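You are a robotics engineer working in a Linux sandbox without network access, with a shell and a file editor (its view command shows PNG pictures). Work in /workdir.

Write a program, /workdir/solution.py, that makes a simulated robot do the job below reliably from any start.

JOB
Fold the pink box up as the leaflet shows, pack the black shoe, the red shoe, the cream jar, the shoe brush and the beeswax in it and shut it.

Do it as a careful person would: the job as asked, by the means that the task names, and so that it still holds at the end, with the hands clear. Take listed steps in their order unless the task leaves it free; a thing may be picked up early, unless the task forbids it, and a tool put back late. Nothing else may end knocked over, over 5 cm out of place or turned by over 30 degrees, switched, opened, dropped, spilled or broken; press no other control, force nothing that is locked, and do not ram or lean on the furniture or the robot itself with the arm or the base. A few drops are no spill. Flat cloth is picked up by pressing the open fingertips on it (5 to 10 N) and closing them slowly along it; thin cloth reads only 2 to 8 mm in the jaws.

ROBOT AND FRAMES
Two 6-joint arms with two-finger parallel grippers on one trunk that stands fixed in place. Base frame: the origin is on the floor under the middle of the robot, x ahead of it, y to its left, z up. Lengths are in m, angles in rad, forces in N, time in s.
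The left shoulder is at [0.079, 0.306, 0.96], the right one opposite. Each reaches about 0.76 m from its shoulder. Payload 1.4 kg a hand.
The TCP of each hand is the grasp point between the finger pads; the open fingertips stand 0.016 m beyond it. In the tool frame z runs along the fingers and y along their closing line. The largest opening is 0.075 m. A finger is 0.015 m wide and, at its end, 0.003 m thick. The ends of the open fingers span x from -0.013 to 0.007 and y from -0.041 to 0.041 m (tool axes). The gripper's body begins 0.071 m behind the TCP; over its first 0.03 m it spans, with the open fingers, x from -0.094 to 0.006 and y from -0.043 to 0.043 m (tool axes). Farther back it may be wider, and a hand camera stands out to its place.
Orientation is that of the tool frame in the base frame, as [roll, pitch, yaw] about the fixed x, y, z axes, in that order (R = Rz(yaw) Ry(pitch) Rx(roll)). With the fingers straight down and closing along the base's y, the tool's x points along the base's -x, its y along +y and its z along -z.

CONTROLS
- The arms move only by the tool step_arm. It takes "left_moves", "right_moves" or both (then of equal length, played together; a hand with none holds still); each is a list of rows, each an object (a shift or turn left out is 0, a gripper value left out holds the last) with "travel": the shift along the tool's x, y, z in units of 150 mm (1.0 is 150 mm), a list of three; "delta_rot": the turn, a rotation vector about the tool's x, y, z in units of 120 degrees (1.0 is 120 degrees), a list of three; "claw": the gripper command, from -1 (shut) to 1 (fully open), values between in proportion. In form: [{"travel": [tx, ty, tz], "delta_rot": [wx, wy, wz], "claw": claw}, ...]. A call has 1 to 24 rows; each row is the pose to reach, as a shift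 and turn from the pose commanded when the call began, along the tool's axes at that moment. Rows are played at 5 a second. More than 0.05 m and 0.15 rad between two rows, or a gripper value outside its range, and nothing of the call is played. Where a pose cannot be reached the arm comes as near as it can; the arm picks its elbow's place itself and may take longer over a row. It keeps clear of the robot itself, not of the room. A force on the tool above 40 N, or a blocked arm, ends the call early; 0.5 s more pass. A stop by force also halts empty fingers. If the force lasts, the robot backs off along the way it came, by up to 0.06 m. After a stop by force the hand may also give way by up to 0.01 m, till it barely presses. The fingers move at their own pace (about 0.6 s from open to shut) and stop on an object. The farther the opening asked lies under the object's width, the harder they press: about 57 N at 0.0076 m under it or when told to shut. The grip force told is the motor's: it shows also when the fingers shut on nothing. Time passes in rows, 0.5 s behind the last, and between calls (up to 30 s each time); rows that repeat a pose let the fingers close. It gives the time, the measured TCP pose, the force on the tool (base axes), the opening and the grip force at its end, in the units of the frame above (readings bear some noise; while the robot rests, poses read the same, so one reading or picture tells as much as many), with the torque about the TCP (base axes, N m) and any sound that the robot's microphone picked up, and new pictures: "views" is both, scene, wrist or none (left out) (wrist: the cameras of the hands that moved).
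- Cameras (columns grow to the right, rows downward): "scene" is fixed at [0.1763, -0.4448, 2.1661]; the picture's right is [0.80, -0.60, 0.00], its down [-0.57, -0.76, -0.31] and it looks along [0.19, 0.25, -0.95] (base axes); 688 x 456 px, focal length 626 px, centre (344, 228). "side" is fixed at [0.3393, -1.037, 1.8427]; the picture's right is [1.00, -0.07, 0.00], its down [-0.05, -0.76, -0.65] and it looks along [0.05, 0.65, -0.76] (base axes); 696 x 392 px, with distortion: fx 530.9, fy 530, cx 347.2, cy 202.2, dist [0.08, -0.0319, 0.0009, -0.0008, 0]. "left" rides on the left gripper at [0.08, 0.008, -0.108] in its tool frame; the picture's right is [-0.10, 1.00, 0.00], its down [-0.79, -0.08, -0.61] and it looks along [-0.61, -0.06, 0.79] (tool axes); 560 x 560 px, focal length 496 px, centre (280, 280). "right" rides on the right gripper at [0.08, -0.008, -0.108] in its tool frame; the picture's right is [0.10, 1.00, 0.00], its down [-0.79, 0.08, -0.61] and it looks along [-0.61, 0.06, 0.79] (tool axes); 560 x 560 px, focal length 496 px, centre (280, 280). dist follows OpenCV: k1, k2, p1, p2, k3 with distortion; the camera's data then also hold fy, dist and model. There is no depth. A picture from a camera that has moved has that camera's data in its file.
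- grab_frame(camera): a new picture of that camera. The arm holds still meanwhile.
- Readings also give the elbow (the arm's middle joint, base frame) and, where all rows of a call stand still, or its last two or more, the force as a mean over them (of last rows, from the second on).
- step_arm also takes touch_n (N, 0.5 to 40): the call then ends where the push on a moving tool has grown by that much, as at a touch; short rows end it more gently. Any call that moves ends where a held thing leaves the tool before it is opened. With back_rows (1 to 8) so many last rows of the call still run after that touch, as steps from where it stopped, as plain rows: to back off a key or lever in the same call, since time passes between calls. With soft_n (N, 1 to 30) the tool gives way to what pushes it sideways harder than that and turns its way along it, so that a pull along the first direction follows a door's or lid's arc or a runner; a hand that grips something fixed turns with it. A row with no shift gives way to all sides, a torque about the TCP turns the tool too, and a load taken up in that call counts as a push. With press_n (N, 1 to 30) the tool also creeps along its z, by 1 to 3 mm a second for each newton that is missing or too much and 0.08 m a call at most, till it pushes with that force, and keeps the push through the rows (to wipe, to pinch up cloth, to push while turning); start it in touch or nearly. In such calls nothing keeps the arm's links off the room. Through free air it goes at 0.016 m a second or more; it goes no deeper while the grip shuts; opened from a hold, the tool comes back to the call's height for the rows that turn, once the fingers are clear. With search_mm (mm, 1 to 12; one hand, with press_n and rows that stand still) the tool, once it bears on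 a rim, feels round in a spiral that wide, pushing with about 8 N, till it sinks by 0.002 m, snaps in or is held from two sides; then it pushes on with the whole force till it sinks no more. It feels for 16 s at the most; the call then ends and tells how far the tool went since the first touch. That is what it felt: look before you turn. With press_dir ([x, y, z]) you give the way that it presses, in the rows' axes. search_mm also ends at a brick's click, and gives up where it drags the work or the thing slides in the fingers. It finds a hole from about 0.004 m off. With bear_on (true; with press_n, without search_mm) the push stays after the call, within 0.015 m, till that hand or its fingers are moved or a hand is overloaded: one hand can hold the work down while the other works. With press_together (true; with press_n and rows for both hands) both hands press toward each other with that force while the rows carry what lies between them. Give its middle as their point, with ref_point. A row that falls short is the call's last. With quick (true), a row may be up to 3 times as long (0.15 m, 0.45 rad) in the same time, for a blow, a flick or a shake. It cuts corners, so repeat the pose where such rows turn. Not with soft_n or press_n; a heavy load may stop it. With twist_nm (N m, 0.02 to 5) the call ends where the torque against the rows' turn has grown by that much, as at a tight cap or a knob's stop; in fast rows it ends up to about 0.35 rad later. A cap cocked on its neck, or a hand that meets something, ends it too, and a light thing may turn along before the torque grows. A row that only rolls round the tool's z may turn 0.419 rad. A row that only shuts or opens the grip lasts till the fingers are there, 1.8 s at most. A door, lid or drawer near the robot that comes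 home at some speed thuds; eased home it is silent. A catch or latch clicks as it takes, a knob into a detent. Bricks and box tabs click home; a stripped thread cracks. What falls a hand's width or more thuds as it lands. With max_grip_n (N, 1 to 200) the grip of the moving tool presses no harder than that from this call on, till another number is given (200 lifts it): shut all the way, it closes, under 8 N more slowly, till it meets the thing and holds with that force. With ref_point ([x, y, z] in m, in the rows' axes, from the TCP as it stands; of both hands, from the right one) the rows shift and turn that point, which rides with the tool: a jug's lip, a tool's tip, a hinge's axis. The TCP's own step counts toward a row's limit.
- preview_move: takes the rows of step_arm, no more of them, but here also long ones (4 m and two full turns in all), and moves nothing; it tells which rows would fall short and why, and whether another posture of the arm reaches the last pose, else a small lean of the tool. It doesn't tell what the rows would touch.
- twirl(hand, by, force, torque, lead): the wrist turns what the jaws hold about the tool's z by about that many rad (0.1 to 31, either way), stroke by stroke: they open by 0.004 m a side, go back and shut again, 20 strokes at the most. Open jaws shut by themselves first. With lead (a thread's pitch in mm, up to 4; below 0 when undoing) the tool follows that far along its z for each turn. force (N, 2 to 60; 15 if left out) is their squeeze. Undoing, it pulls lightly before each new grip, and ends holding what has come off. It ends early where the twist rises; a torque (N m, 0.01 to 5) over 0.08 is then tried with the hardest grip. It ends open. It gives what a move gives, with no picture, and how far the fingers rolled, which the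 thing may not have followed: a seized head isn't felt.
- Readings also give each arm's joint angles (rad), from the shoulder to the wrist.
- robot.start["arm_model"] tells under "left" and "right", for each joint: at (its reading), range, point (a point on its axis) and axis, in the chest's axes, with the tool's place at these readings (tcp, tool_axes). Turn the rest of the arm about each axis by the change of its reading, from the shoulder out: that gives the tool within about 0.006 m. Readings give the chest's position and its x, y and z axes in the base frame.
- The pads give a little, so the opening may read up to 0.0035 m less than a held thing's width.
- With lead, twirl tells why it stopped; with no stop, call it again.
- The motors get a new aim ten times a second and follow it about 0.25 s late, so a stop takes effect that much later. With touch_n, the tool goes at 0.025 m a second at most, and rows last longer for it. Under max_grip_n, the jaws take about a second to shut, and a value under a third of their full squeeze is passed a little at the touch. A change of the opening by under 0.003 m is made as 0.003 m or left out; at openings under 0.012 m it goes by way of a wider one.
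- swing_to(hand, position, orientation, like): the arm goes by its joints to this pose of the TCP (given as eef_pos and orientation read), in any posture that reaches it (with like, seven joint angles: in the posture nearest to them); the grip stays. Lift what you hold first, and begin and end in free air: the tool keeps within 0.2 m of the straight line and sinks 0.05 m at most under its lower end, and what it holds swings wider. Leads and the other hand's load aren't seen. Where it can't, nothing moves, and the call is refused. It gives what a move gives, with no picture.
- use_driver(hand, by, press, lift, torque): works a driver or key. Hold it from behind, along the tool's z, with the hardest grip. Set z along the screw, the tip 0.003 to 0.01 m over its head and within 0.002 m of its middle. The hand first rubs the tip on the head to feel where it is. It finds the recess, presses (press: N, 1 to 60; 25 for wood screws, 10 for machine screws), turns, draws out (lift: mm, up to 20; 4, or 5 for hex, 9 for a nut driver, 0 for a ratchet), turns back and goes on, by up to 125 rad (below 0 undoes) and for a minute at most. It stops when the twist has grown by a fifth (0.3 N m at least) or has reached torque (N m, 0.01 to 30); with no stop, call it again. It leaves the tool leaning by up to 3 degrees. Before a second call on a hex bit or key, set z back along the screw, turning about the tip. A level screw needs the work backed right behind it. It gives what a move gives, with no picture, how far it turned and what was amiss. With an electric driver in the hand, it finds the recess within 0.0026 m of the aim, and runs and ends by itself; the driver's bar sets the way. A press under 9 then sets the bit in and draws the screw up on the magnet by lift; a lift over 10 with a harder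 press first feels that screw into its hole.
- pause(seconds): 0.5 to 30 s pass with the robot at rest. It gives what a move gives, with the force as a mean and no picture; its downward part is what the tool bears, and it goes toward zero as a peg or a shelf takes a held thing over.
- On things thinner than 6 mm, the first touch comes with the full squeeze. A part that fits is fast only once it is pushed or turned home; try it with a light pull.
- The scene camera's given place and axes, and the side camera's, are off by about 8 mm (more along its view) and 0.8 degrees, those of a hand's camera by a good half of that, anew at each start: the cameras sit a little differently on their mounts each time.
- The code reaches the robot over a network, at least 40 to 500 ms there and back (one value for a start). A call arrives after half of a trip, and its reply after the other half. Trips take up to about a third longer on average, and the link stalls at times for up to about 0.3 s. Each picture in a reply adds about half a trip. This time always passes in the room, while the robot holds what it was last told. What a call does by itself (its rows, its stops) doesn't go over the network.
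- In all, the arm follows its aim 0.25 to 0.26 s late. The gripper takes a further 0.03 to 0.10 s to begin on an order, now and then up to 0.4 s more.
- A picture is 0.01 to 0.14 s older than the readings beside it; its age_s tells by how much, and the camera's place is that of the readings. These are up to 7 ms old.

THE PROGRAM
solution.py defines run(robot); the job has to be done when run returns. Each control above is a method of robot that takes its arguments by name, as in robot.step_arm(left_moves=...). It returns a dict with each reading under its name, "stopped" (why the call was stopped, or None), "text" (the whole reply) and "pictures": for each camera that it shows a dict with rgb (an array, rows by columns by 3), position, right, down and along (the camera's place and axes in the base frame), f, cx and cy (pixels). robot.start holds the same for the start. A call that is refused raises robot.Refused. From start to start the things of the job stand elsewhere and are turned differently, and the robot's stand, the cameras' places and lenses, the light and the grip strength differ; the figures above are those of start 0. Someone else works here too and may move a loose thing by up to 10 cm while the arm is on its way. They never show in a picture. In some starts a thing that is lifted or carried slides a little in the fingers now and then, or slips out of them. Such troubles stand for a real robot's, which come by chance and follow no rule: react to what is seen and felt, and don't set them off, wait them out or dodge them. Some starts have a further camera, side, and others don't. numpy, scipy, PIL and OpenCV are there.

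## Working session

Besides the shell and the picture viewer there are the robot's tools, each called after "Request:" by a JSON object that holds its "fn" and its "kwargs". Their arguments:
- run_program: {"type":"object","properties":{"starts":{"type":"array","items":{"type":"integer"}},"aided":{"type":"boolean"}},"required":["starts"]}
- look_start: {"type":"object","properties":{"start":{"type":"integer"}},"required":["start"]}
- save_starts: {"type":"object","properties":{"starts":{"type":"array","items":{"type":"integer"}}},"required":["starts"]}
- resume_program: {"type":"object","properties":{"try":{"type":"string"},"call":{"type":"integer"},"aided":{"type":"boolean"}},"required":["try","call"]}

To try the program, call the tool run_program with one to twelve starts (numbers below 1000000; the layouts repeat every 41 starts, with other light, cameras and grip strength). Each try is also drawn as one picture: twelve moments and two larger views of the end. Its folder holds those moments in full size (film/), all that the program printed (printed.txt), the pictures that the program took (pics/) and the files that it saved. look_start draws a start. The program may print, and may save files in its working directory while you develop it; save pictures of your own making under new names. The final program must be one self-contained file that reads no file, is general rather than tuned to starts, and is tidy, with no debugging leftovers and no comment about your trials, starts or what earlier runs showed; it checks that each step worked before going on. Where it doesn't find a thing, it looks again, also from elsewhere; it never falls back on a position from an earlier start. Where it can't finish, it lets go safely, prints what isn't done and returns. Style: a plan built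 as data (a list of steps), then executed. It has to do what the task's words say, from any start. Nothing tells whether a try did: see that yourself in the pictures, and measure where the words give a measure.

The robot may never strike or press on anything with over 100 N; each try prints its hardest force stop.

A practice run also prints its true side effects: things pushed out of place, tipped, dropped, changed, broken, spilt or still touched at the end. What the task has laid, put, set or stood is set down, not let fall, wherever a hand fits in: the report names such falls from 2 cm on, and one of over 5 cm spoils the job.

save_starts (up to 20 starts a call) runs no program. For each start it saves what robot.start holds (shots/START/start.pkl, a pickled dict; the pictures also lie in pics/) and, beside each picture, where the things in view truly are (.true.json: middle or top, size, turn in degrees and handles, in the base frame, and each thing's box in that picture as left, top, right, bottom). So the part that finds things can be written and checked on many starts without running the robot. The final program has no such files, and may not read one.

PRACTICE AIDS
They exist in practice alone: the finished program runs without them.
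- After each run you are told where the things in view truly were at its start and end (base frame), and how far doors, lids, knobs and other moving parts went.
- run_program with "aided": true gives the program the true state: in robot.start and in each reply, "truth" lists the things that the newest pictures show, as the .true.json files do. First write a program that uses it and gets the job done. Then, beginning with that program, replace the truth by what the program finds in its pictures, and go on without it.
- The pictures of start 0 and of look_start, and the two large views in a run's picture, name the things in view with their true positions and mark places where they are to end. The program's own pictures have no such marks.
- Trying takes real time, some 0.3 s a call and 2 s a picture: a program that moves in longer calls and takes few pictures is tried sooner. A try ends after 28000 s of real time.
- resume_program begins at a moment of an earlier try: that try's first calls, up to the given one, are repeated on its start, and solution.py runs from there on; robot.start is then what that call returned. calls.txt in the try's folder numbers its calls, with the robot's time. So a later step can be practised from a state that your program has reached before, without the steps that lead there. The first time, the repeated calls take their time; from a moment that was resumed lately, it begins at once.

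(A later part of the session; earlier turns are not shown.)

```bash
cd /workdir; grep -n "== DO lid " runs/096_start5/log.txt; awk '/== DO lid score/{f=1} f' runs/096_start5/log.txt | grep -v "^    see\|CHECK" | sed -E 's/\b(F[LR]|B[LR]|FW|WT|IW)-?[0-9]+ ?//g' | cut -c1-150 | head -40; cat /tmp/b.py | head -40; cat /tmp/c.py | head -50
```

```text
317:== DO lid flap score 16 at [420.9 -89.5 150.1] Grip r{pitch-15, sense-1, ahead0} Pinch l{}
390:== DO lid score 13 at [416.4 -87.3 150.7] Sweep r{} Pinch l{} Sweep r{} Sweep r{} Shoehorn l{sense-1, along0, pitch-10}
420:== DO lid score 15 at [414.3 -91.2 150.8] Sweep r{} Pinch l{} Sweep r{} Sweep r{} Shoehorn l{sense-1, along0, pitch-10}
== DO lid score 13 at [416.4 -87.3 150.7] Sweep r{} Pinch l{} Sweep r{} Sweep r{} Shoehorn l{sense-1, along0, pitch-10}
  check left True [2.1 0.3]
  684 hold miss [ 0.6 -0.2  0. ] P [-0.3  0.2  0.3] g9 SR88 WL81 FLAP67
  check right True [0.7 0.1]
  691 hooked miss [ 2.1  1.4 -1.5] P [ 0.2  1.  -4.5] g50 SR88 BW91 LID12 WR78 FLAP67
  695 36 miss [-4.4 -7.5  4.4] P [ 0.1  1.4 -3.7] g50 BW91 LID52 WL85 WR85 FLAP67
  696 26 miss [-6.  -5.6 -5.7] P [ 1.   2.1 -4.6] g50 BW91 LID65 WL86 FLAP67
  704 ('A', 26) miss [-6.2 -5.  -6.6] P [ 0.2  1.2 -3.9] g50 BW91 LID66 FLAP67
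  704    B tip [38.9 36.7] P [0.3 0.1 0.4] g60 BW91 LID66 FLAP67
  705 ('A', 27) miss [-6.2 -4.1 -7.4] P [ 0.3  1.4 -3.9] g50 BW91 LID65 FLAP70
  705    B tip [-0.3 48.3] P [-1.9  0.1  0.6] g60 BW91 LID65 FLAP70
  706 ('A', 26) miss [-6.7 -4.5 -6.2] P [ 1.7  3.5 -7.3] g50 BW91 LID64 FLAP87
  706    B tip [-8.5 45.4] P [-3.2  0.4  2.1] g60 BW91 LID64 FLAP87
  707 ('A', 21) miss [-7.4 -6.2 -2.8] P [  3.5   6.4 -13.1] g50 BW91 LID64 FLAP87
  707    B tip [-8.4 45.6] P [-3.2  0.4  2.1] g60 BW91 LID64 FLAP87
  708 ('A', 16) miss [-7.8 -7.1  1. ] P [  5.1   8.8 -17.7] g50 BW91 LID64 FLAP87
  708    B tip [-7.4 45.2] P [-3.5  0.5  2.2] g60 BW91 LID64 FLAP87
  709 ('A', 12) miss [-3.5 -3.3  4.3] P [  4.9   8.1 -17.2] g50 BW91 LID64 FLAP88
  709    B tip [-0.6 44. ] P [-3.8  0.7  2.2] g60 BW91 LID64 FLAP88
  710 ('A', 8) miss [-1.1 -1.5  7.6] P [  4.3   6.6 -17.1] g50 BW91 LID65 FLAP88
  710    B tip [ 4.7 42.6] P [-1.4  0.4  1.3] g60 BW91 LID65 FLAP88
  715 home miss [3.3 5.8 2.6] P [ -0.3  -0.2 -14. ] g50 BW91 LID84 WL87 FLAP43
  survey [414.5 -90.5 150.8] SL91 SR89 BW90 LID11 WL88 WR84 FLAP86 | 427 -64 z741 yaw151 t0  missing [] red[-14 -27] bee[-13 -25] cre[-13 -25] sho[-13
Setback: the lid did not stay folded
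  survey [414.3 -91.2 150.8] SL91 SR89 BW90 LID11 WL88 WR84 FLAP86 | 427 -64 z741 yaw151 t0  missing [] red[-15 -28] bee[-13 -26] cre[-14 -26] sho[-13
== DO lid score 15 at [414.3 -91.2 150.8] Sweep r{} Pinch l{} Sweep r{} Sweep r{} Shoehorn l{sense-1, along0, pitch-10}
  check left True [0.3 0. ]
  731 hold miss [ 2.3 -2.4  2.4] P [-0.1  0.1 -0.5] g0 SR88 LID49 WR78 FLAP54
Setback: the hand did not get hold of the box
  survey [414.3 -91.6 150.8] SL91 SR89 BW90 LID11 WL88 WR84 FLAP86 | 427 -64 z741 yaw151 t0  missing [] red[-15 -28] bee[-13 -26] cre[-14 -25] sho[-13
== station [370.  -90.  142.5] 0.78
== leg [414.3 -91.6 150.8] [370.  -90.  142.5] 4 of 4 right
Setback: the right arm cannot reach its place
  survey [414.2 -91.7 150.8] SL91 SR89 BW90 LID11 WL88 WR84 FLAP86 | 427 -64 z741 yaw151 t0  missing [] red[-15 -28] bee[-13 -26] cre[-14 -25] sho[-13
== station [370.  -90.  142.5] 0.63
== leg [414.2 -91.7 150.8] [370.  -90.  142.5] 4 of 4 right
Setback: the right arm cannot reach its place
  survey [414.3 -91.7 150.8] SL91 SR89 BW90 LID11 WL88 WR84 FLAP86 | 427 -64 z741 yaw151 t0  missing [] red[-15 -28] bee[-13 -26] cre[-14 -25] sho[-13
== station [390. -90. 120.] 0.72
== leg [414.3 -91.7 150.8] [390. -90. 120.] 8 of 8 right
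import sys; sys.argv=['x']
exec(open('/workdir/dryrun.py').read().split("for n in sys.argv")[0])
for n in range(41):
    R.n=n; R.start=pickle.load(open(f'/workdir/shots/{n}/start.pkl','rb')); cell=Cell(R()); truth_world(cell,n)
    out=[]
    for name,p in cell.things.items():
        t=Transfers(cell,name,cell.obstacles(name))
        if t.hope<9: out.append('%s %s hope %.0f r%.0f'%(name,place_of(p),t.hope,min(length(p[:2,3]-f[:2,3]) for f in FOOT.values())))
    if out: _print(n,'near %.0f left %.0f'%(cell.near_edge,cell.left_edge),'leaf',pickle.load(open('/workdir/v/layouts.pkl','rb'))[n][2],*out,sep=' | ')
import sys; sys.argv=['x']
exec(open('/workdir/dryrun.py').read().split("for n in sys.argv")[0])
R.n=18; R.start=pickle.load(open(f'/workdir/shots/18/start.pkl','rb')); cell=Cell(R()); truth_world(cell,18); cell.fixtures=cell.fixtures+(100,0,0)
A={n:0 for n in HINGES}; A.update({n:88 for n in HINGES if 'ear' in n or 'side' in n}); A.update({'front wall':90,'wall top':82,'inner wall':98,'back wall':30,'left wing':85,'right wing':85,'lid flap':68})
def test(tag,lean1,lean2,alongs,reach):
    def on_lid(self, slope, lean=None, back=-0.3, down=4.5):
        off=CARD/2
        return self.at(np.array([-6.3 if lean<=slope else 6.3,0,TIP]), off*sin(slope)-(reach-12.6*(lean>slope))*cos(slope), self.WALL+(reach-12.6*(lean>slope))*sin(slope)+off*cos(slope), lean, (back,-down))
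    def outline(self):
        start=self.behind(self.rest-10)
        return [[Pose(shift(z=60)@start.tool,self.GAP),start,self.behind(70),self.behind(98),self.hooked(78)],
                [self.hooked(56),self.hooked(36),on_lid(self,31,-12),on_lid(self,28,15),on_lid(self,0,0,0,13)],
                [on_lid(self,26,lean1),on_lid(self,24,lean1,-8,22),on_lid(self,8,lean2,-4,16)]][self.phase]
    Sweep.outline=outline
    walls, frame = surface(A, family("back wall") + FRONT), crease_frame(A, "front wall")
    horns = [Shoehorn(frame, sense, pitch, al) for sense in (1, -1) for pitch in (-30, -20, -10, 0, 10, 20) for al in alongs]
    helps = (Ways(front_pinches(-100, -70, 70, 100), surface({**A, "back wall": 90, "lid": 12}, FRONT)), None, Ways(horns, surface({**A, "back wall": 90, "lid": 64}, FRONT + ["lid flap"])))
    ph=[(Ways([Sweep(A, p)], walls), h) for p, h in enumerate(helps)]
    res=[]
    for yaw in (-30,-15,0,15,30,45,60):
        row=[]
        for x in (340,380,420,460):
            for y in (-60,0,60,120):
                s,w=arrange(cell,ph,box_at(x,y,yaw),0); row.append((s,x,y,(w[-1].along,w[-1].pitch,w[0].arm.hand[0]) if w else None))
        b=max(row,key=lambda r:r[0]); res.append('%d: n%d %.0f@%d,%d %s'%(yaw,sum(r[0]>12 for r in row),*b))
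    _print(tag,*res,sep='\n   ')
test('now',45,45,(0,),63)
test('20/5',20,5,(-78,78),63)
test('20/20',20,20,(-78,-60,60,78),63)
```

```bash
cd /workdir; ls -d runs/09[1-4]*; for r in runs/09[234]*; do echo "### $r"; cat $r/printed.txt | sed -E 's/\b(S[LR]|F[LR]|B[LR]|FW|WT|IW)-?[0-9]+ ?//g' | cut -c1-130 | tail -32; done
```

```text
runs/091_start18
runs/092_start18
runs/093_start18
runs/094_start18
### runs/092_start18
Traceback (most recent call last):
  File "solution.py", line 1630, in run
    shut(cell)
    ~~~~^^^^^^
  File "solution.py", line 1611, in shut
    travel(back.arm, back.at(60)); back.arm.move(back.at(45), back.at(28)); back.arm.settle(1.5); back.arm.move(back.at(8), back.a
    ~~~~~~^^^^^^^^^^^^^^^^^^^^^^^
  File "solution.py", line 786, in travel
    arm.swing(Pose(over, pose.gap))
    ~~~~~~~~~^^^^^^^^^^^^^^^^^^^^^^
  File "solution.py", line 407, in swing
    self.cell.call("swing_to", hand=self.hand, position=(target[:3, 3] / 1000).tolist(),
    ~~~~~~~~~~~~~~^^^^^^^^^^^^^^^^^^^^^^^^^^^^^^^^^^^^^^^^^^^^^^^^^^^^^^^^^^^^^^^^^^^^^^
  File "solution.py", line 1519, in _devcall
    try: r = _call(s, name, **a)
             ~~~~~^^^^^^^^^^^^^^
  File "solution.py", line 478, in call
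    reply = getattr(self.robot, name)(**arguments)
Refused: it found no way there; nothing moved
### runs/093_start18
  clamped miss [ 0.2 -1.   0.4] P [ 0.1  0.2 -0.1] g2 BW32 LID-1 WL83
scene 0.60 [382.1  23.    0.2] BW30 WL90 WR89 FLAP67 | 380 22 z741 yaw1 t0 WL83 FLAP67
CHECKPOINT atshut call 562 t1169
== tuck score 22 left {'rest': np.float64(30.613598960925717)} None
== horn score 22 right {'sense': 1, 'along': -30, 'pitch': 0, 'cost': 0.0} None
== sweep score 16 left {'rest': np.float64(30.613598960925717)} (array([0., 0.]), [0.0, 0.0, -1.0])
[ 70.  -67.4  31. ]
  60 miss [ 0.5 -2.9  2.5] P [ 0.5 -0.9 -0.5] g50 BW57 LID2 WL83 FLAP67
380 20 z741 yaw0 t0
  80 miss [-0.6 -2.8  6.7] P [ 0.8 -1.6 -3.5] g50 BW74 LID6 WL83 FLAP67
380 20 z741 yaw0 t0
  99 miss [ 0.3 -4.3  3.9] P [ 0.4 -0.7 -2.2] g50 BW91 LID10 WL83 WR84 FLAP67
380 20 z741 yaw0 t0
  hooked miss [ 0.1 -1.4 -1.1] P [-0.2 -0.9 -4.8] g50 BW91 LID11 WL83 WR84 FLAP67
380 20 z741 yaw0 t0
CHECKPOINT hooked call 578 t1195
  free miss [ 0.1 -1.3 -1.2] P [-0.2 -0.9 -4.7] g50 BW91 LID11 WL83 WR84 FLAP67
380 19 z741 yaw0 t0
380 19 z741 yaw0 t0
  68 miss [-1.4  2.8 -2.3] P [-0.3 -0.5 -3.5] g50 BW91 LID22 WL83 WR84 FLAP67
      380 19 z741 yaw0 t0
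  52 miss [-1.9  4.  -1.6] P [ 0.  -0.7 -2.3] g50 BW91 LID38 WL83 FLAP67
      380 19 z741 yaw0 t0
  48 miss [-0.7 -5.1 -4.3] P [ 0.3 -0.9 -2.2] g50 BW91 LID40 WL83 FLAP67
      381 12 z741 yaw0 t0
  40 miss [-2.2  0.6 -3.4] P [-0.1 -1.1 -2.7] g50 BW91 LID31 WL83 FLAP67
      380 -4 z741 yaw0 t0
  32 miss [-3.   4.2 -3.3] P [ 0.1 -1.3 -4.1] g50 BW91 LID34 WL83 FLAP67
      380 -4 z741 yaw0 t0
  26 miss [-3.1  5.9 -3.5] P [ 0.2 -2.2 -5.2] g50 BW91 LID36 WL83 FLAP67
      380 -5 z741 yaw0 t0
CHECKPOINT low call 590 t1214
### runs/094_start18
     B tip [-2.3 47.9] P [-2.4 -0.2  0.7] g59 BW91 LID65 WL86 FLAP75
       380 19 z741 yaw0 t0
  A miss [-3.5  5.4 -7.3] P [-0.9 -4.2 -6.5] g50 BW91 LID64 WL86 FLAP97
     B tip [-13.3  45.1] P [-3.6 -0.2  2.9] g59 BW91 LID64 WL86 FLAP97
       380 19 z741 yaw0 t0
  A miss [-3.5  6.5 -5.4] P [ -0.7  -6.1 -10.2] g50 BW91 LID63 WL86 FLAP109
     B tip [-20.3  46.1] P [-3.7 -0.2  3.2] g59 BW91 LID63 WL86 FLAP109
       380 18 z741 yaw0 t0
  A miss [-3.4  8.6 -2. ] P [ -0.4  -8.3 -16.2] g50 BW91 LID63 WL86 FLAP110
     B tip [-20.3  45.9] P [-3.6 -0.2  3.3] g59 BW91 LID63 WL86 FLAP110
       380 18 z741 yaw0 t0
  A miss [-2.6  9.7  1. ] P [ -0.2 -10.  -19.5] g50 BW91 LID64 WL86 FLAP110
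     B tip [-18.3  44.5] P [-3.5 -0.2  3.6] g59 BW91 LID64 WL86 FLAP110
       380 18 z741 yaw0 t0
  A miss [-2.9  8.3 -0.3] P [ -0.3  -9.  -18.2] g50 BW91 LID72 WL86 FLAP116
     B tip [-16.7  42.9] P [-3.1 -0.1  4.1] g59 BW91 LID72 WL86 FLAP116
       381 17 z741 yaw0 t0
  A miss [-2.6  8.2 -0.1] P [ -0.3  -9.  -18.3] g50 BW91 LID76 WL86 FLAP114
     B tip [-13.9  41.9] P [-3.5 -0.1  4.3] g59 BW91 LID76 WL86 FLAP114
       381 17 z741 yaw0 t0
  A miss [-1.4  6.8 -7.8] P [-1.3 -1.7 -9.2] g50 BW90 LID92 WL87 FLAP88
     B tip [13.7 51. ] P [ 0.4 -0.1  0.5] g60 BW90 LID92 WL87 FLAP88
       381 16 z741 yaw0 t0
CHECKPOINT in call 609 t1245
  (4, 20, (0, -13)) miss [-3.   4.9 -7.1] P [-1.4  0.3 -9.6] g50 BW89 LID94 WL87 FLAP86
  (0, 0, (0, -15)) miss [-3.3  4.4 -4.3] P [ -1.3  -0.4 -13.3] g50 BW89 LID94 WL87 FLAP86
  (0, 0, (0, -22)) miss [-3.6  4.7 -4.8] P [ -1.8  -0.3 -20.2] g50 BW89 LID94 WL87 FLAP86
  eased miss [-0.2  0.1  0.1] P [-0.  -0.4 -0.4] g50 BW89 LID94 WL87 FLAP86
  up miss [-1.   0.  -2.1] P [-0.  -0.5  0.6] g50 BW89 LID94 WL87 FLAP86
 381 16 z741 yaw0 t0
CHECKPOINT tucked call 620 t1266
 381 16 z741 yaw0 t0
```

```bash
cd /workdir; ls runs/096_start5/view_07* | head -20; ls runs/096_start5/ runs/096_start5/film | grep -v "view_\|ck_"; cat vdev.py | head -50; python3 - <<'E'
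import pickle,glob
for f in sorted(glob.glob('/workdir/runs/096_start5/view_07*.pkl'))[:9]:
    d=pickle.load(open(f,'rb')); print(f[-8:-4],d['camera'],{k[9:]:round(t['now']) for k,t in d['truth'].items() if k in d['seen'] and 'now' in t and ('lid' in k or 'back wall' in k)})
E
```

```text
runs/096_start5/view_0720.pkl
runs/096_start5/view_0721.pkl
runs/096_start5/view_0725.pkl
runs/096_start5/view_0726.pkl
runs/096_start5/view_0740.pkl
runs/096_start5/view_0741.pkl
runs/096_start5/view_0742.pkl
runs/096_start5/view_0743.pkl
runs/096_start5/view_0744.pkl
runs/096_start5/view_0745.pkl
runs/096_start5/view_0748.pkl
runs/096_start5/view_0749.pkl
runs/096_start5/view_0755.pkl
runs/096_start5/view_0758.pkl
runs/096_start5/view_0759.pkl
runs/096_start5/view_0765.pkl
runs/096_start5/:
calls.txt
film
film.png
log.txt
pics
printed.txt
solution.py

runs/096_start5/film:
00_0s.png
01_72s.png
02_226s.png
03_424s.png
04_558s.png
05_685s.png
06_952s.png
07_1071s.png
08_1193s.png
09_1217s.png
10_1226s.png
11_1246s.png
import pickle,glob,json,sys,os
os.environ['OMP_NUM_THREADS']='1'
exec('\n'.join(l for f in sorted(glob.glob('/workdir/src/*.py')) for l in open(f).read().split('\n') if not l.endswith('#D')))
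np.set_printoptions(precision=1,suppress=True,linewidth=200)
def start_view(n):
    s=pickle.load(open(f'shots/{n}/start.pkl','rb')); v=View('scene',s['pictures']['scene']); v.raw=s['pictures']['scene']['rgb']
    T={t['name']:t for t in json.load(open(f'shots/{n}/pics/000_scene.true.json'))['things']}
    return s,v,T
def saved_view(f):
    d=pickle.load(open(f,'rb')); rgb=d['rgb'] if 'rgb' in d else cv2.imdecode(d['png'],1)
    v=View(d['camera'],dict(f=d['focal'],cx=d['centre'][0],cy=d['centre'][1],right=(1,0,0),down=(0,1,0),along=(0,0,1),position=(0,0,0),rgb=rgb))
    v.mount,v.joints,v.gap,v.raw=d['mount'],d['joints'],d['gap'],rgb
    W=World(); W.state,W.covariance=d['state'].copy(),d['cov'].copy()
    return v,W,d
def V(run,start,call): return saved_view(f'runs/{run:03d}_start{start}/view_{call:04d}.pkl')
def mont(I,cols,name='v/a.png',size=None):
    I=[np.clip(i,0,255).astype(np.uint8) for i in I]; I=[i if i.ndim==3 else np.dstack([i]*3) for i in I]
    size=size or I[0].shape[1::-1]; I=[cv2.resize(i,size,interpolation=cv2.INTER_AREA) if i.shape[1::-1]!=size else i for i in I]; I+=[I[0]*0]*(-len(I)%cols)
    cv2.imwrite(name,np.vstack([np.hstack(I[k:k+cols]) for k in range(0,len(I),cols)])[...,::-1])
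def overlay(v,W,k=1):
    im=cv2.resize(v.raw,None,fx=k,fy=k,interpolation=cv2.INTER_CUBIC); tc=inverse(W.camera(v))
    for n,p in W.panels().items():
        pts=apply(tc@p,[(x,y,1.5) for x,y in PANELS[n][3]])
        if (pts[:,2]>20).all(): cv2.polylines(im,[np.round(((v.pixels(pts)+.5)*k-.5)*16).astype(np.int32)],True,(0,255,0),1,cv2.LINE_AA,4)
    return im
def crop(v,W,centre,half,k=3,im=None):
    c=v.pixels(apply(inverse(W.camera(v)),np.array(centre,float)))
    return cv2.resize(cv2.getRectSubPix(v.raw if im is None else im,(2*half,2*half),tuple(map(float,c))),None,fx=k,fy=k,interpolation=cv2.INTER_CUBIC)
def cal_view(n,Ws=[None]):
    if Ws[0] is None: Ws[0]=pickle.load(open('v/worlds.pkl','rb'))
    s,v,T=start_view(n); W=World(); W.state,W.covariance=Ws[0][n][0].copy(),Ws[0][n][1].copy(); return s,v,T,W
def true_pose(t,name):
    x,y,z=np.array(t['centre'])*1000; return shift(x,y,z-THINGS[name][2]/2)@rz(t['yaw']+(90 if 'shoe' in name[-4:] else 0))
0720 scene {}
0721 scene {}
0725 left {'lid flap': 54, 'lid': 49, 'right lid wing': 78}
0726 scene {'lid flap': 54, 'lid': 49, 'right lid wing': 78}
0740 scene {}
0741 scene {}
0742 scene {}
0743 scene {}
0744 scene {}
```

```bash
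cd /workdir; cat > /tmp/v1.py <<'E'
exec(open('/workdir/vdev.py').read())
I=[]
for call,bw,lid in ((721,90,49),(721,70,49),(725,90,49),(725,70,49)):
    v,W,d=V(96,5,call); W.state[W.ANGLE['back wall']]=bw; W.state[W.ANGLE['lid']]=lid; W.state[W.ANGLE['lid flap']]=54
    if v.camera=='scene':
        k=4; im=overlay(v,W,k); c=(v.pixels(apply(inverse(W.camera(v)),W.box()[:3,3]+(0,0,50)))*k).astype(int); I.append(im[c[1]-240:c[1]+240,c[0]-300:c[0]+300])
    else: I.append(overlay(v,W)[:448])
mont(I,2,size=(600,480))
E
python3 /tmp/v1.py
```

```text
(no output)
```

View /workdir/v/a.png

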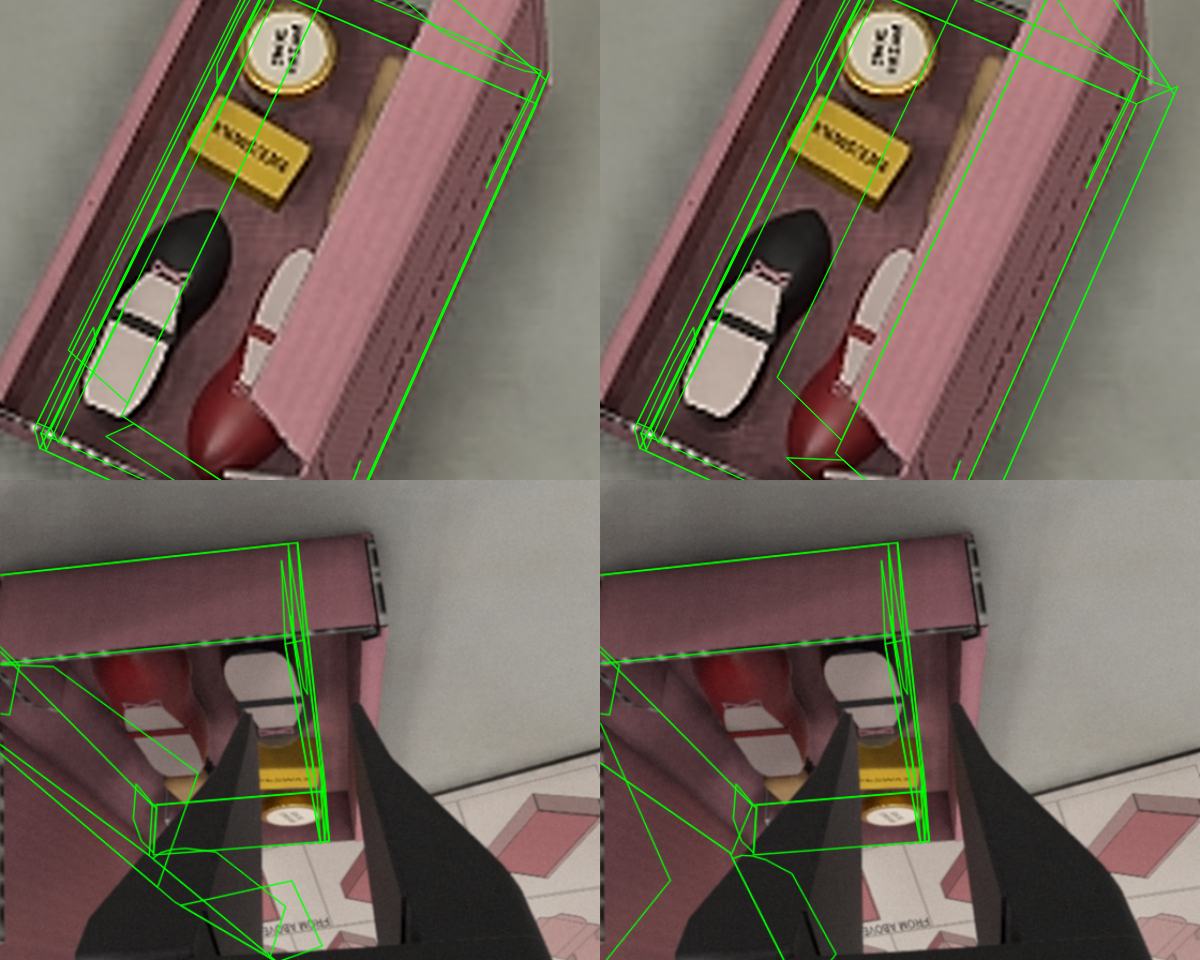

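```bash
cd /workdir
cat > /tmp/e1.py <<'E'
import sys; sys.path.insert(0,'/workdir')
from ed import *
# geometry
sub('a_geom.py','''BEAM = np.array([(-100, -430, 782), (166, 430, 870)])           # it carries the arms
''','''BEAM = np.array([(-100, -430, 806), (162, 430, 870)])           # it carries the arms
ROUND_BEAM = BEAM + [(0, 0, -24), (4, 0, 0)]                    # what the arms keep out of
''')
sub('a_geom.py','''def beam_distance(points):
    return length(np.maximum(np.maximum(BEAM[0] - points, points - BEAM[1]), 0))''','''def distance_to(block, points):
    return length(np.maximum(np.maximum(block[0] - points, points - block[1]), 0))''')
sub('f_plan.py','beam_distance(filled[..., ::2, :, :])','distance_to(ROUND_BEAM, filled[..., ::2, :, :])')
sub('f_plan.py','beam_distance(apply(box, self.body[::2]))','distance_to(BEAM, apply(box, self.body[::2]))')
sub('i_move.py','beam_distance(points)','distance_to(BEAM, points)')
sub('a_geom.py','''"beeswax": (50, 30, 22)}
''','''"beeswax": (50, 30, 22)}
ROUNDNESS = {"black shoe": 2.5, "red shoe": 2.5, "cream jar": 2}       # the norm in which an outline is a circle
''')
between('b_box.py','def thing_points',None,'''def thing_points(name):
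    long, wide, high = THINGS[name]
    points = grid(np.linspace(-1, 1, long // 9), np.linspace(-1, 1, wide // 9), (0.1, 0.5, 1))
    points[:, :2] /= np.maximum(np.linalg.norm(points[:, :2], ROUNDNESS.get(name, np.inf), 1), 1)[:, None]
    return points * (long / 2, wide / 2, high)


''')
sub('b_box.py','''def surface(''','''def lineage(name):
    """A panel with all that it hangs on, but for the base."""
    return [name, *lineage(PANELS[name][0])] if PANELS[name][0] else []


def surface(''')
# arms
sub('c_arm.py','''        self.cell, self.hand, self.calibrated, self.load = cell, hand, False, None
''','''        self.cell, self.hand, self.calibrated, self.load, self.sent = cell, hand, False, None, []
''')
sub('c_arm.py','''        self.goal = Pose(pose.tool, self.goal.gap)
        self.command, self.aim = command, command
        self.trail, self.trim = np.zeros(6), np.zeros(6)
''','''        self.start_from(pose.tool, command)
''')
sub('c_arm.py','''        if margins[1] < 0:
            raise Stuck(f"the {self.hand} arm cannot reach its place")
''','''        expect(margins[1] > min(margins[0], 0) - 1, f"the {self.hand} arm cannot reach its place")
''')
sub('c_arm.py','''        expected, command, margin = self.plan(pose)
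        if margin < 0:
            raise Stuck(f"the {self.hand} arm cannot reach its place")
''','''        _, command, margin = self.plan(pose)
        expect(margin > 0, f"the {self.hand} arm cannot reach its place")
''')
sub('c_arm.py','''        origin, moves = inverse(forward(self.hand, self.command)), []
''','''        origin, moves, self.sent = inverse(forward(self.hand, self.command)), [], []
''')
sub('c_arm.py','''            way = origin @ forward(self.hand, self.command)
''','''            self.sent.append((self.goal, self.aim, self.trail, self.command))
            way = origin @ forward(self.hand, self.command)
''')
sub('c_arm.py','''    def move(self, *poses, **options):''','''    def fell_short(self, row, by):
        """Go on from the row with which a call ended, at a little less than was asked."""
        self.goal, self.aim, self.trail, self.command = self.sent[row - 1]
        self.astray += by

    def move(self, *poses, **options):''')
between('c_arm.py','    def resume(self):','class Cell','''    def start_from(self, tool, command):
        self.goal, self.command, self.aim = Pose(tool, self.goal.gap), command, command
        self.trail, self.trim, self.astray = np.zeros(6), np.zeros(6), 0.0

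    def resume(self):
        """Take the arm's measured place as its command, after a call that was stopped."""
        self.goal = Pose(self.goal.tool, self.goal.gap)
        self.start_from(self.tool(), self.joints())


''')
between('c_arm.py','        count = len(next(iter(rows.values())))','    def look(','''        first, count = 1, len(next(iter(rows.values())))
        while first < count:
            kept = {arm: [arm.goal] * count for arm in self.arms.values()}
            reply = self.call("step_arm", **{f"{arm.hand}_moves": arm.encode(way[first:first + 24]) for arm, way in rows.items()}, **options)
            if reply["stopped"]:
                for arm in kept:
                    arm.resume()
                row = re.search(r"stopped in row (\\d+)", reply["text"])
                expect(row and "left the tool" in reply["stopped"] and not holding, f"a move was stopped ({reply['stopped']})")
                return self.move({arm: way[first + int(row[1]) - 1:] for arm, way in {**kept, **rows}.items()}, step, turn, **options)
            short = re.search(r"out of reach\\D*(\\d+).*short by ([\\d.]+) m and ([\\d.]+) rad", reply["text"])
            for arm in rows if short else ():
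                arm.fell_short(int(short[1]), 1000 * float(short[2]) + 200 * float(short[3]))
            expect(not short or max(arm.astray for arm in rows) < 14, "an arm cannot follow its way")
            first += int(short[1]) if short else 24

''')
# getting about
between('e_start.py','def travel(','def park(','''def raised(arm, tool, height):
    """A pose so much higher; where the arm needs that, drawn in or out or leaning out. It may still be out of reach."""
    centre = shift(*tool[:3, 3]) @ rz(bearing(*(tool - FOOT[arm.hand])[:2, 3]))
    draws, leans = grid((0, 12, 25, 45, 70, -25, -50), (0, 6, 12, 20, 30)).T
    tools = centre @ shift(-draws, 0, height) @ ry(-leans) @ inverse(centre) @ tool
    margins = arm.plan(Pose(tools))[2]
    return tools[np.where(margins > 1.5, abs(draws) + 2 * leans, 1000 - margins).argmin()] if height > 0 else tool


def travel(arm, pose):
    """Go to a pose, high enough for the hand and its load to pass over all that stands on the table."""
    obstacles, best, ends = arm.cell.obstacles(), (-np.inf, None), np.array([arm.goal.tool, pose.tool])
    for level in TABLE + np.array([0, 100, 140, 180, 220, 260, 300]):
        lifted = np.array([raised(arm, end, level - end[2, 3]) for end in ends])
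        if level > TABLE and (arm.plan(Pose(lifted))[2] < np.minimum(arm.plan(Pose(ends))[2], 1)).any():
            continue
        q = solve(arm.hand, np.array([ends[0], *lifted, ends[1]]))
        way = forward(arm.hand, np.concatenate([np.linspace(q[i], q[i + 1], count)[1:] for i, count in enumerate((4, 24, 4))]))
        room = hand_clearance(way, np.full(len(way), OPEN), obstacles)
        if arm.load is not None:
            room = np.minimum(room, cKDTree(obstacles).query(apply(way, arm.load))[0].min(1))
        room = room[np.min(length(way[:, None, :3, 3] - ends[:, :3, 3]), 1) > 15].min(initial=ENOUGH)
        best = max(best, (room, lifted, way), key=lambda option: option[0])
        if room >= ENOUGH:
            break
    if arm.load is not None:
        return arm.move(*map(Pose, best[2]), step=30, turn=7, holding=True)
    up, over = best[1]
    if up[2, 3] > ends[0, 2, 3]:
        arm.move(Pose(up), step=40)
    arm.swing(Pose(over, pose.gap))
    if over[2, 3] > ends[1, 2, 3]:
        arm.move(pose, step=35)


''')
between('e_start.py','def back_off(','def withdraw(','''def back_off(arm):
    """Set down what the hand holds, let go, and draw the fingers out of whatever they are in."""
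    if arm.goal.force.any() or length(arm.push()) > 2:
        arm.move(Pose(arm.tool()), step=15)
    arm.astray = 0.0
    if arm.load is not None and arm.gap() > 8:
        drop = apply(arm.goal.tool, arm.load)[:, 2].min() - TABLE
        for _ in range(int(drop / 8) + 1):
            arm.move(Pose(shift(z=-8) @ arm.goal.tool, 0.0))
            if arm.push()[2] < -3:
                break
    arm.load, gap = None, min(arm.gap() + 14, OPEN)
    if arm.goal.tool[2, 3] < TABLE + 200:
        arm.move(*[Pose(arm.goal.tool, gap)] * 3, max_grip_n=200)
        with contextlib.suppress(Stuck):
            arm.move(Pose(arm.goal.tool @ shift(z=-30)), step=10)
        while arm.goal.tool[2, 3] < TABLE + 200:
            arm.move(Pose(raised(arm, arm.goal.tool, 40)), step=15)


''')
between('e_start.py','def find_box(','def peek(','''def find_box(world, view):
    """Bring the box's place up to date from a picture of the whole table, also if it has been moved."""
    best = 0.0, None
    for reach, turn, grain in ((0, 0, 0), (40, 16, 6), (140, 56, 10), (260, 180, 16)):
        trial = copy.deepcopy(world)
        trial.doubt_box(4, 1.5)
        for _ in range(2 if reach and trial.loose_creases() else 1):
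            state, trial = trial.state, copy.deepcopy(world)
            if reach:
                state = trial.search_box(view, 16, 6, trial.search_box(view, reach, turn, state, grain), grain=4)
            trial.set_box(trial.box(state), *((20, 8) if reach else (4, 1.5)))
            trial.search_angles(view)
        best = max(best, (trial.see_box(view), trial), key=lambda fit: fit[0])
        if best[0] > (0.8 if reach < 40 else 0.6):
            world.state, world.covariance = best[1].state, best[1].covariance
            return
    raise Stuck("the box cannot be made out")


''')
sub('d_see.py','''    def search_angles(self, view):
        """Give the creases that are much in doubt the angles with which the box covers the picture's pink best."""
        loose = [i for i in self.ANGLE.values() if self.covariance[i, i] > 8 ** 2]
        to_camera, state = inverse(self.camera(view)), self.state.copy()
''','''    def loose_creases(self, spread=8.0):
        return [i for i in self.ANGLE.values() if self.covariance[i, i] > spread ** 2]

    def search_angles(self, view):
        """Give the creases that are much in doubt the angles with which the box covers the picture's pink best."""
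        loose, to_camera, state = self.loose_creases(), inverse(self.camera(view)), self.state.copy()
''')
sub('d_see.py','''        loose = [i for i in self.ANGLE.values() if self.covariance[i, i] > 0.01]
        active = np.r_[self.BOX, loose, ''','''        active = np.r_[self.BOX, self.loose_creases(0.1), ''')
sub('i_move.py','''    move(lambda press: [press.at(boxes[-1], 0, np.zeros(3)), press.at(boxes[-1]), press.at(boxes[-1], 60)], step=12)
''','''    move(lambda press: [press.at(boxes[-1], 0, np.zeros(3)), press.at(boxes[-1]), Pose(raised(press.arm, press.at(boxes[-1]).tool, 60))], step=12)
''')
E
python3 /tmp/e1.py; grep -h "see .* scene" runs/096_start*/log.txt | awk '{print int($4*10)/10}' | sort | uniq -c
```

```text
     11 0
      5 0.1
      1 0.2
      2 0.3
      1 0.4
     11 0.5
     34 0.6
     63 0.7
     96 0.8
     99 0.9
      6 1
```

```bash
cd /workdir; cat > /tmp/e2.py <<'E'
import sys; sys.path.insert(0,'/workdir')
from ed import *
between('e_start.py','''        trial = copy.deepcopy(world)
        trial.doubt_box''','        best = max(best, (trial.see_box','''        state = world.state
        for _ in range(2 if reach and world.loose_creases() else 1):
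            if reach:
                state = world.search_box(view, 16, 6, world.search_box(view, reach, turn, state, grain), grain=4)
            trial = copy.deepcopy(world)
            trial.set_box(world.box(state), *((20, 8) if reach else (4, 1.5)))
            trial.search_angles(view)
            state = trial.state
''')
between('g_fold.py','def check_box','def take_hold','''def check_box(cell, hands, *ways):
    """Make sure from close by, else from above, that the box has not been moved, and let the ways follow it."""
    world, before = cell.world, cell.world.box()
    world.doubt_box(2, 0.7)
    seen = any(world.see_box(cell.look(hand)) > 0.6 for hand in hands) or world.see_box(cell.look("scene")) > 0.5
    print("  check", hands, seen, apart(world.box(), before))  #D
    expect(seen and (apart(world.box(), before) < (12, 4)).all(), "the box is not where it was")
    for way in ways:
        way.follow(before, world.box())


''')
sub('g_fold.py','check_box(cell, hold.arm.hand, way, hold)','check_box(cell, [hold.arm.hand, way.arm.hand], way, hold)')
sub('g_fold.py','check_box(cell, way.arm.hand, way)','check_box(cell, [way.arm.hand] + ([hold.arm.hand] if hold else []), way)')
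sub('i_move.py','check_box(cell, presses[0].arm.hand)','check_box(cell, HANDS)')
sub('g_fold.py','''        cell.world.set_angle(name, 85, 3)
''','''        for crease in family(name):
            cell.world.set_angle(crease, 85 if crease == name else -13, 4)
''')
sub('g_fold.py','''    def __init__(self, name, stages, sense, pitch, ahead, spot):
        self.name, self.spot, self.pitch, self.sense, self.ahead = name, spot, pitch, sense, ahead
''','''    def __init__(self, name, stages, sense, pitch, ahead, spot, play):
        self.name, self.spot, self.pitch, self.sense, self.ahead, self.play = name, spot, pitch, sense, ahead, play
''')
sub('g_fold.py','''        return [self.at(self.start, 10, 50), self.at(self.start, 10), *self.through(self.taken, self.peak, 4), self.at(self.rest, 10, 50)]


def grip_ways(angles, name, peak, places, touched, holding, held=()):''','''        return [self.at(self.start, self.play, 50), self.at(self.start, self.play), *self.through(self.taken, self.peak, 4),
                self.at(self.rest, 10, 50)]


def grip_ways(angles, name, peak, places, play, touched, holding, held=()):''')
sub('g_fold.py','sense, pitch, ahead, spot)\n             for sense','sense, pitch, ahead, spot, play)\n             for sense')
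sub('g_fold.py','''    return grip_ways(angles, name, {name: 153}, places, (name, PANELS[name][0]), holds(spots, (-45, 0, 45, 90), (0, 0, -8)))''',
'''    side = PANELS[name][0]
    return grip_ways({**angles, side: 88}, name, {name: 153}, places, 17, (name, side), holds(spots, (-45, 0, 45, 90), (0, 0, -8)))''')
sub('g_fold.py','''30)}, places, [name]''','''30)}, places, 13, [name]''')
sub('g_fold.py','''20)}, places, [name]''','''20)}, places, 13, [name]''')
sub('g_fold.py','''        arm.move(*[grip.at(grip.start, 10, 50)] * 2, grip.at(grip.start, 10, 30))
        arm.settle(1.5)
        arm.move(grip.at(grip.start, 10), grip.at(grip.start, 4), *grip.through(grip.start, grip.taken, 5), *[grip.at(grip.taken)] * 3, step=10)
''','''        arm.move(*[grip.at(grip.start, grip.play, 50)] * 2, grip.at(grip.start, grip.play, 30))
        arm.settle(1.5)
        arm.move(*[grip.at(grip.start, play) for play in (grip.play, 9, 4)], *grip.through(grip.start, grip.taken, 5),
                 *[grip.at(grip.taken)] * 3, step=10)
''')
sub('g_fold.py','''        for crease, angle in grip.rest.items():
            if abs(angle - grip.start[crease]) > 0.1:
                cell.world.set_angle(crease, angle, 5)
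''','''        for crease in lineage(name):
            cell.world.set_angle(crease, grip.rest[crease], 5)
''')

# things
between('h_pack.py','SLOTS =','class Transfers','''SLOTS = {"black shoe": (47, -24, 0), "red shoe": (47, 32, 0), "cream jar": (-82, -20, 0),
         "shoe brush": (-62, 40, 0), "beeswax": (-35, -20, 90)}
HOVER = 80.0


class Grasp(Way):
    """The jaws take a thing across, pitched along it. If they come skewed or tilted, they turn it their way as they shut."""

    def __init__(self, name, across, pitch, along, skew=0, tilt=0, play=15):
        long, wide, high = THINGS[name]
        self.frame, self.kind = np.eye(4), (across % 180 * (long > wide), pitch, along)
        self.width = long if abs(sin(across)) > 0.9 else wide
        self.gap = min(self.width + 2 * play, OPEN)
        spot = shift(z=max(high / 2, 14, 12 + self.gap / 2 * abs(sin(tilt)))) @ rz(across) @ shift(along)
        hand = DOWN @ ry(pitch) @ shift(z=10 - TIP)
        self.held, self.turn = spot @ hand, rz(skew) @ spot @ rx(tilt) @ hand
        self.cost = abs(pitch) / 10 + abs(skew) / 4 + abs(tilt) / 3 + abs(along) / 6 + (self.width > wide)

    def at(self, height, gap):
        return Pose(self.frame @ shift(z=height) @ self.turn, gap)

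    def outline(self):
        return [self.at(height, self.gap) for height in (HOVER, 35, 0)]


@functools.cache
def grasps(name, plain):
    """The ways to pick a thing up, plain or of all kinds, and the ways to set it down."""
    long, wide, _ = THINGS[name]
    turns = range(0, 360, 30 if long == wide else 90 if long < 60 else 180)
    choices = list(itertools.product(turns, range(-45, 46, 15), (0,) if plain or long < 60 else (0, -long // 5, long // 5)))
    skews = (0,) if long == wide else (0, -15, 15, -30, 30)
    manners = itertools.product(skews, (0,) if plain else (0, -12, 12, -24, 24), (15,) if plain else (15, 7))
    picks = [Grasp(name, *choice, *manner) for manner in manners for choice in choices]
    for pick in picks:
        pick.cost += 2 * (pick.gap < pick.width + 20)
    return Ways(picks, NOTHING), [Grasp(name, *choice, play=1) for choice in choices]


''')
between('h_pack.py','''    def __init__(self, cell, name, obstacles):''','    def best(self, goal','''    def __init__(self, cell, name, obstacles):
        for plain in (True, False):
            picks, places = grasps(name, plain)
            self.options, self.hope, self.easy = [], -np.inf, False
            for arm in cell.arms.values():
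                found = picks.open_to(arm, cell.things[name], obstacles, -3 if plain else 4)
                best = {pick.kind: (room, pick.given(arm, cell.things[name])) for pick, room, _ in reversed(found)}
                if best:
                    self.options.append((arm, best, Ways([place for place in places if place.kind in best], NOTHING)))
                for room, pick in best.values():
                    self.hope, self.easy = max(self.hope, room - pick.cost), self.easy or (abs(pick.kind[1]) <= 15 and room > 7)
            if self.hope > 8:
                break

''')
between('h_pack.py','def look_for','class Space','''def steepness(eye, target):
    return bearing(length((eye - target)[..., :2]), (eye - target)[..., 2])


def look_for(cell, view, name, expected):
    """A thing's pose near where it is expected, turned as little from that as can be. A grazing view tells nothing."""
    score, seen = see_thing(view, cell.world, name, [expected[:2, 3]], 26, expected[2, 3] - TABLE)
    print("  look", name, "%.2f" % score, None if seen is None else place_of(seen) - place_of(expected), "%.0f" % steepness(cell.world.camera(view)[:3, 3], expected[:3, 3]))  #D
    if score > LIKELY[name] and steepness(cell.world.camera(view)[:3, 3], expected[:3, 3]) > 38:
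        return shift(*seen[:3, 3]) @ rz(place_of(expected)[2] + wrap(place_of(seen)[2] - place_of(expected)[2], min(LOOKS[name][3], 180)))


def pick_up(cell, name, pick):
    arm = pick.arm
    park(cell, OTHER[arm.hand])
    seen = look_for(cell, peek(arm, apply(pick.frame, (0, 0, 15)), pick.at(HOVER, OPEN).tool), name, pick.frame)
    if seen is None:
        del cell.things[name]
    expect(seen is not None and (apart(seen, pick.frame) < (20, 20)).all(), f"the {name} is not where it was")
    pick.frame = cell.things[name] = seen
    above, near, down = pick.outline()
    travel(arm, above)
    arm.move(near.toward(down, -0.3))
    arm.settle(1.5)
    arm.move(down, step=12)
    show("astride", pick)
    expect(pick.miss()[2] < 6, f"the fingers came down on the {name}")
    arm.move(*[pick.at(0, 0.0)] * 7, max_grip_n=20)
    show("gripped", pick)
    expect(-10 < arm.gap() - pick.width < 6, f"the {name} is not between the jaws")
    arm.load = apply(inverse(pick.held), thing_points(name))
    arm.move(pick.at(15, 0.0), pick.at(50, 0.0), step=15, holding=True)


def set_down(cell, name, place):
    """Lower the thing to its place, allowing for how it has slid in the jaws. Tells whether it is seen to lie there."""
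    arm, goal = place.arm, place.frame
    travel(arm, place.at(50, 0.0))
    arm.settle(1.5)
    expect(arm.gap() > 10, f"the {name} slipped from the jaws")
    held = arm.tool() @ inverse(place.held)
    held = box_at(*place_of(held)) @ shift(z=held[2, 3] - TABLE)
    seen = look_for(cell, cell.look(arm.hand), name, held)
    if seen is not None:
        slid, turned = apply(inverse(arm.tool()), seen[:3, 3]) - apply(inverse(arm.tool()), held[:3, 3]), apart(seen, held)[1]
        if abs(slid[1]) < 5 and turned < 16 and max(length(slid), turned) > 3:
            place.frame = goal @ inverse(seen) @ held
    cell.things[name] = goal
    arm.move(place.at(40, 0.0), place.at(10, 0.0), place.at(-2, 0.0), step=10, holding=True)
    show("down", place)
    expect(place.miss()[2] < 7, f"the {name} did not come down to its place")
    gap = arm.gap() + 10
    arm.move(*[place.at(-1, gap)] * 3, max_grip_n=200)
    arm.load = None
    arm.move(place.at(35, gap), place.at(HOVER, gap), step=15)
    seen = look_for(cell, cell.look(arm.hand), name, goal)
    if seen is not None and (apart(seen, goal) < (20, 25)).all():
        cell.things[name] = seen
        return True
    return False


def slot(cell, name, box):
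    """A thing's place in the box; the shoes go to the end that lies to the left."""
    sides = [np.sign(pose[0, 3] * SLOTS[other][0]) for other, pose in cell.packed.items()]
    x, y, yaw = SLOTS[name]
    return box @ shift(x * (sides[0] if sides else np.copysign(1, box[1, 0])), y, CARD) @ rz(yaw)


def take_stock(cell):
    """Count as packed what lies in the folded box, near enough to its place there."""
    box = cell.world.box()
    for name, pose in list(cell.things.items()) if cell.world.angle("inner wall") > 80 else ():
        if (apart(pose, slot(cell, name, box), min(LOOKS[name][3], 180)) < (22, 28)).all():
            cell.packed[name] = shift(z=CARD) @ inverse(box) @ box_at(*place_of(cell.things.pop(name)))


def transfer(cell, name, pick, place):
    """Take a thing into the box or to another place on the table; if it will not go there, take it back."""
    pick_up(cell, name, pick)
    del cell.things[name]
    try:
        if set_down(cell, name, place):
            take_stock(cell)
    except (Stuck, cell.robot.Refused):
        cell.things.pop(name, None)
        if pick.arm.load is not None and pick.arm.gap() > 10:
            set_down(cell, name, pick)
        raise
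    cell.put_aside.add(name)


''')
sub('e_start.py','''        look_round(cell, unknown)
''','''        look_round(cell, unknown)
    take_stock(cell)
''')
sub('e_start.py','''    room = sweep(arm, poses, arm.cell.obstacles(), spare=-10)[0]
''','''    room = sweep(arm, poses, arm.cell.obstacles(), spare=-10)[0] * (steepness(apply(poses.tool, EYE), target) > 42)
''')
between('h_pack.py','def steepness','def look_for','')
sub('e_start.py','''def raised(''','''def steepness(eye, target):
    return bearing(length((eye - target)[..., :2]), (eye - target)[..., 2])


def raised(''')
sub('dev.py' if 0 else '/workdir/dev.py',"'ahead', 'skew')})","'ahead', 'skew')}) + (str(way.kind) + 'c%.0f' % way.cost if hasattr(way, 'kind') else '')[:0] ") if 0 else None
sub('/workdir/dev.py',""".replace(': ', '')""",""".replace(': ', '') + ('%s c%.0f' % (way.kind, way.cost) if hasattr(way, 'kind') else '')""")
sub('/workdir/dryrun.py','''    park(cell)
def calibrate''','''    park(cell); take_stock(cell)
def calibrate''')
E
python3 /tmp/e2.py; time python3 /tmp/b.py 2>&1 | cut -c1-220
```

```text
0 | near 291 left 355 | leaf | [718. -52.  15.] | shoe brush [ 709. -358.   14.] hope 8 r652
9 | near 179 left 353 | leaf | [ 582. -226.   10.] | black shoe [217. 212. 101.] hope 9 r180
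18 | near 185 left 461 | leaf | [580. 114.   2.] | cream jar [ 199. -373.   26.] hope 7 r157
19 | near 245 left 363 | leaf | [650. -76.  17.] | shoe brush [ 393. -477.  -14.] hope 7 r377
21 | near 171 left 307 | leaf | [584. -90.  13.] | red shoe [195. 190. 101.] hope -8 r174
25 | near 287 left 305 | leaf | [ 750.  -174.    -7.5] | black shoe [ 669.  199. -101.] hope 5 r617
37 | near 157 left 305 | leaf | [ 528.  -160.    -4.5] | red shoe [190. 173.  96.] hope -15 r182
39 | near 185 left 353 | leaf | [624.  -52.   14.5] | red shoe [389. 316.  -3.] hope 9 r329
real	0m4.566s
user	0m4.006s
sys	0m0.591s
```

```bash
cd /workdir; cat > /tmp/e3.py <<'E'
import sys; sys.path.insert(0,'/workdir')
from ed import *
between('h_pack.py','def slot(','def transfer(','''def slots(cell, name, box):
    """A thing's places in the box: one, or two while it is empty. At the first the shoes lie to the left."""
    ends = [np.sign(pose[0, 3] * SLOTS[other][0]) for other, pose in cell.packed.items()][:1]
    x, y, yaw = SLOTS[name]
    return [box @ shift(x * end, y, CARD) @ rz(yaw) for end in ends or np.copysign(1, box[1, 0]) * np.array([1, -1])]


def take_stock(cell):
    """Count as packed what lies in the folded box, near enough to its place there."""
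    box = cell.world.box()
    for name, pose in list(cell.things.items()) if cell.world.angle("inner wall") > 80 else ():
        if any((apart(pose, slot, min(LOOKS[name][3], 180)) < (22, 28)).all() for slot in slots(cell, name, box)):
            cell.packed[name] = shift(z=CARD) @ inverse(box) @ box_at(*place_of(cell.things.pop(name)))


''')
sub('k_run.py','slot(cell, self.name, box)','slots(cell, self.name, box)[0]')
sub('h_pack.py','''        self.width = long if''','''        self.manner = skew, tilt, play  #D
        self.width = long if''')
E
python3 /tmp/e3.py; cat > /tmp/b2.py <<'E'
import sys; sys.argv=['x']
exec(open('/workdir/dryrun.py').read().split("for n in sys.argv")[0])
for n,name in ((21,'red shoe'),(37,'red shoe'),(9,'black shoe'),(25,'black shoe'),(19,'shoe brush'),(18,'cream jar'),(0,'shoe brush')):
    R.n=n; R.start=pickle.load(open(f'/workdir/shots/{n}/start.pkl','rb')); cell=Cell(R()); truth_world(cell,n)
    _print(n,name,{k[:3]:place_of(p).round().tolist() for k,p in cell.things.items() if k[-4:]=='shoe'})
    picks,_=grasps(name,False)
    for arm in cell.arms.values():
        f=picks.open_to(arm,cell.things[name],cell.obstacles(name),4)
        for p,room,_ in f[:3]: _print('   ',arm.hand,p.kind,p.manner,'room %.0f cost %.0f'%(room,p.cost),len(f))
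E
python3 /tmp/b2.py
```

```text
21 red shoe {'bla': [452.0, 184.0, -140.0], 'red': [195.0, 190.0, 101.0]}
    left (0, 15, 22) (30, 0, 7) room 7 cost 15 21
    left (0, 30, 22) (30, 0, 7) room 7 cost 16 21
    left (0, 0, 22) (30, -12, 7) room 7 cost 17 21
    right (0, 15, 22) (30, 0, 7) room 7 cost 15 14
    right (0, 30, 22) (30, 0, 7) room 8 cost 16 14
    right (0, 15, 22) (30, -12, 7) room 8 cost 19 14
37 red shoe {'bla': [361.0, 240.0, 28.0], 'red': [190.0, 173.0, 96.0]}
    left (0, 15, 22) (30, -12, 7) room 0 cost 19 4
    left (0, 0, 22) (30, -24, 7) room 2 cost 21 4
    left (0, 30, 22) (30, -12, 7) room 0 cost 20 4
    right (0, 30, 22) (30, 0, 7) room 1 cost 16 5
    right (0, 15, 22) (30, -12, 7) room 1 cost 19 5
    right (0, -45, -23) (30, 24, 7) room 7 cost 26 5
9 black shoe {'bla': [217.0, 212.0, 101.0], 'red': [358.0, 228.0, 13.0]}
    left (0, 15, 22) (30, 0, 15) room 21 cost 13 281
    left (0, 0, 22) (15, -12, 7) room 22 cost 13 281
    left (0, 15, 22) (15, 0, 7) room 18 cost 11 281
    right (0, 30, 22) (30, 0, 15) room 15 cost 14 94
    right (0, -45, -23) (15, 24, 7) room 22 cost 22 94
    right (0, -45, -23) (0, 24, 7) room 18 cost 18 94
25 black shoe {'bla': [669.0, 199.0, -101.0], 'red': [520.0, 204.0, -39.0]}
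    left (0, -30, 0) (-15, -24, 15) room 20 cost 15 155
    left (0, 15, 0) (-15, 24, 7) room 20 cost 15 155
    left (0, -45, 0) (-15, -24, 7) room 22 cost 18 155
19 shoe brush {'bla': [421.0, 212.0, 98.0], 'red': [525.0, 265.0, 27.0]}
    right (0, -15, -17) (0, -12, 7) room 18 cost 10 334
    right (0, -30, -17) (0, -12, 7) room 19 cost 12 334
    right (0, 0, 0) (15, -12, 7) room 16 cost 10 334
18 cream jar {'bla': [467.0, 286.0, -174.0], 'red': [308.0, 339.0, 42.0]}
    right (0, 0, 0) (0, 0, 15) room 7 cost 0 28
    right (0, 0, 0) (0, 0, 7) room 7 cost 2 28
    right (0, 15, 0) (0, -24, 15) room 14 cost 10 28
0 shoe brush {'bla': [433.0, 234.0, 166.0], 'red': [579.0, 262.0, -100.0]}
    right (0, -45, -17) (0, 0, 15) room 22 cost 7 94
    right (0, -45, 0) (0, -12, 15) room 22 cost 8 94
    right (0, -45, -17) (0, 0, 7) room 22 cost 9 94
```

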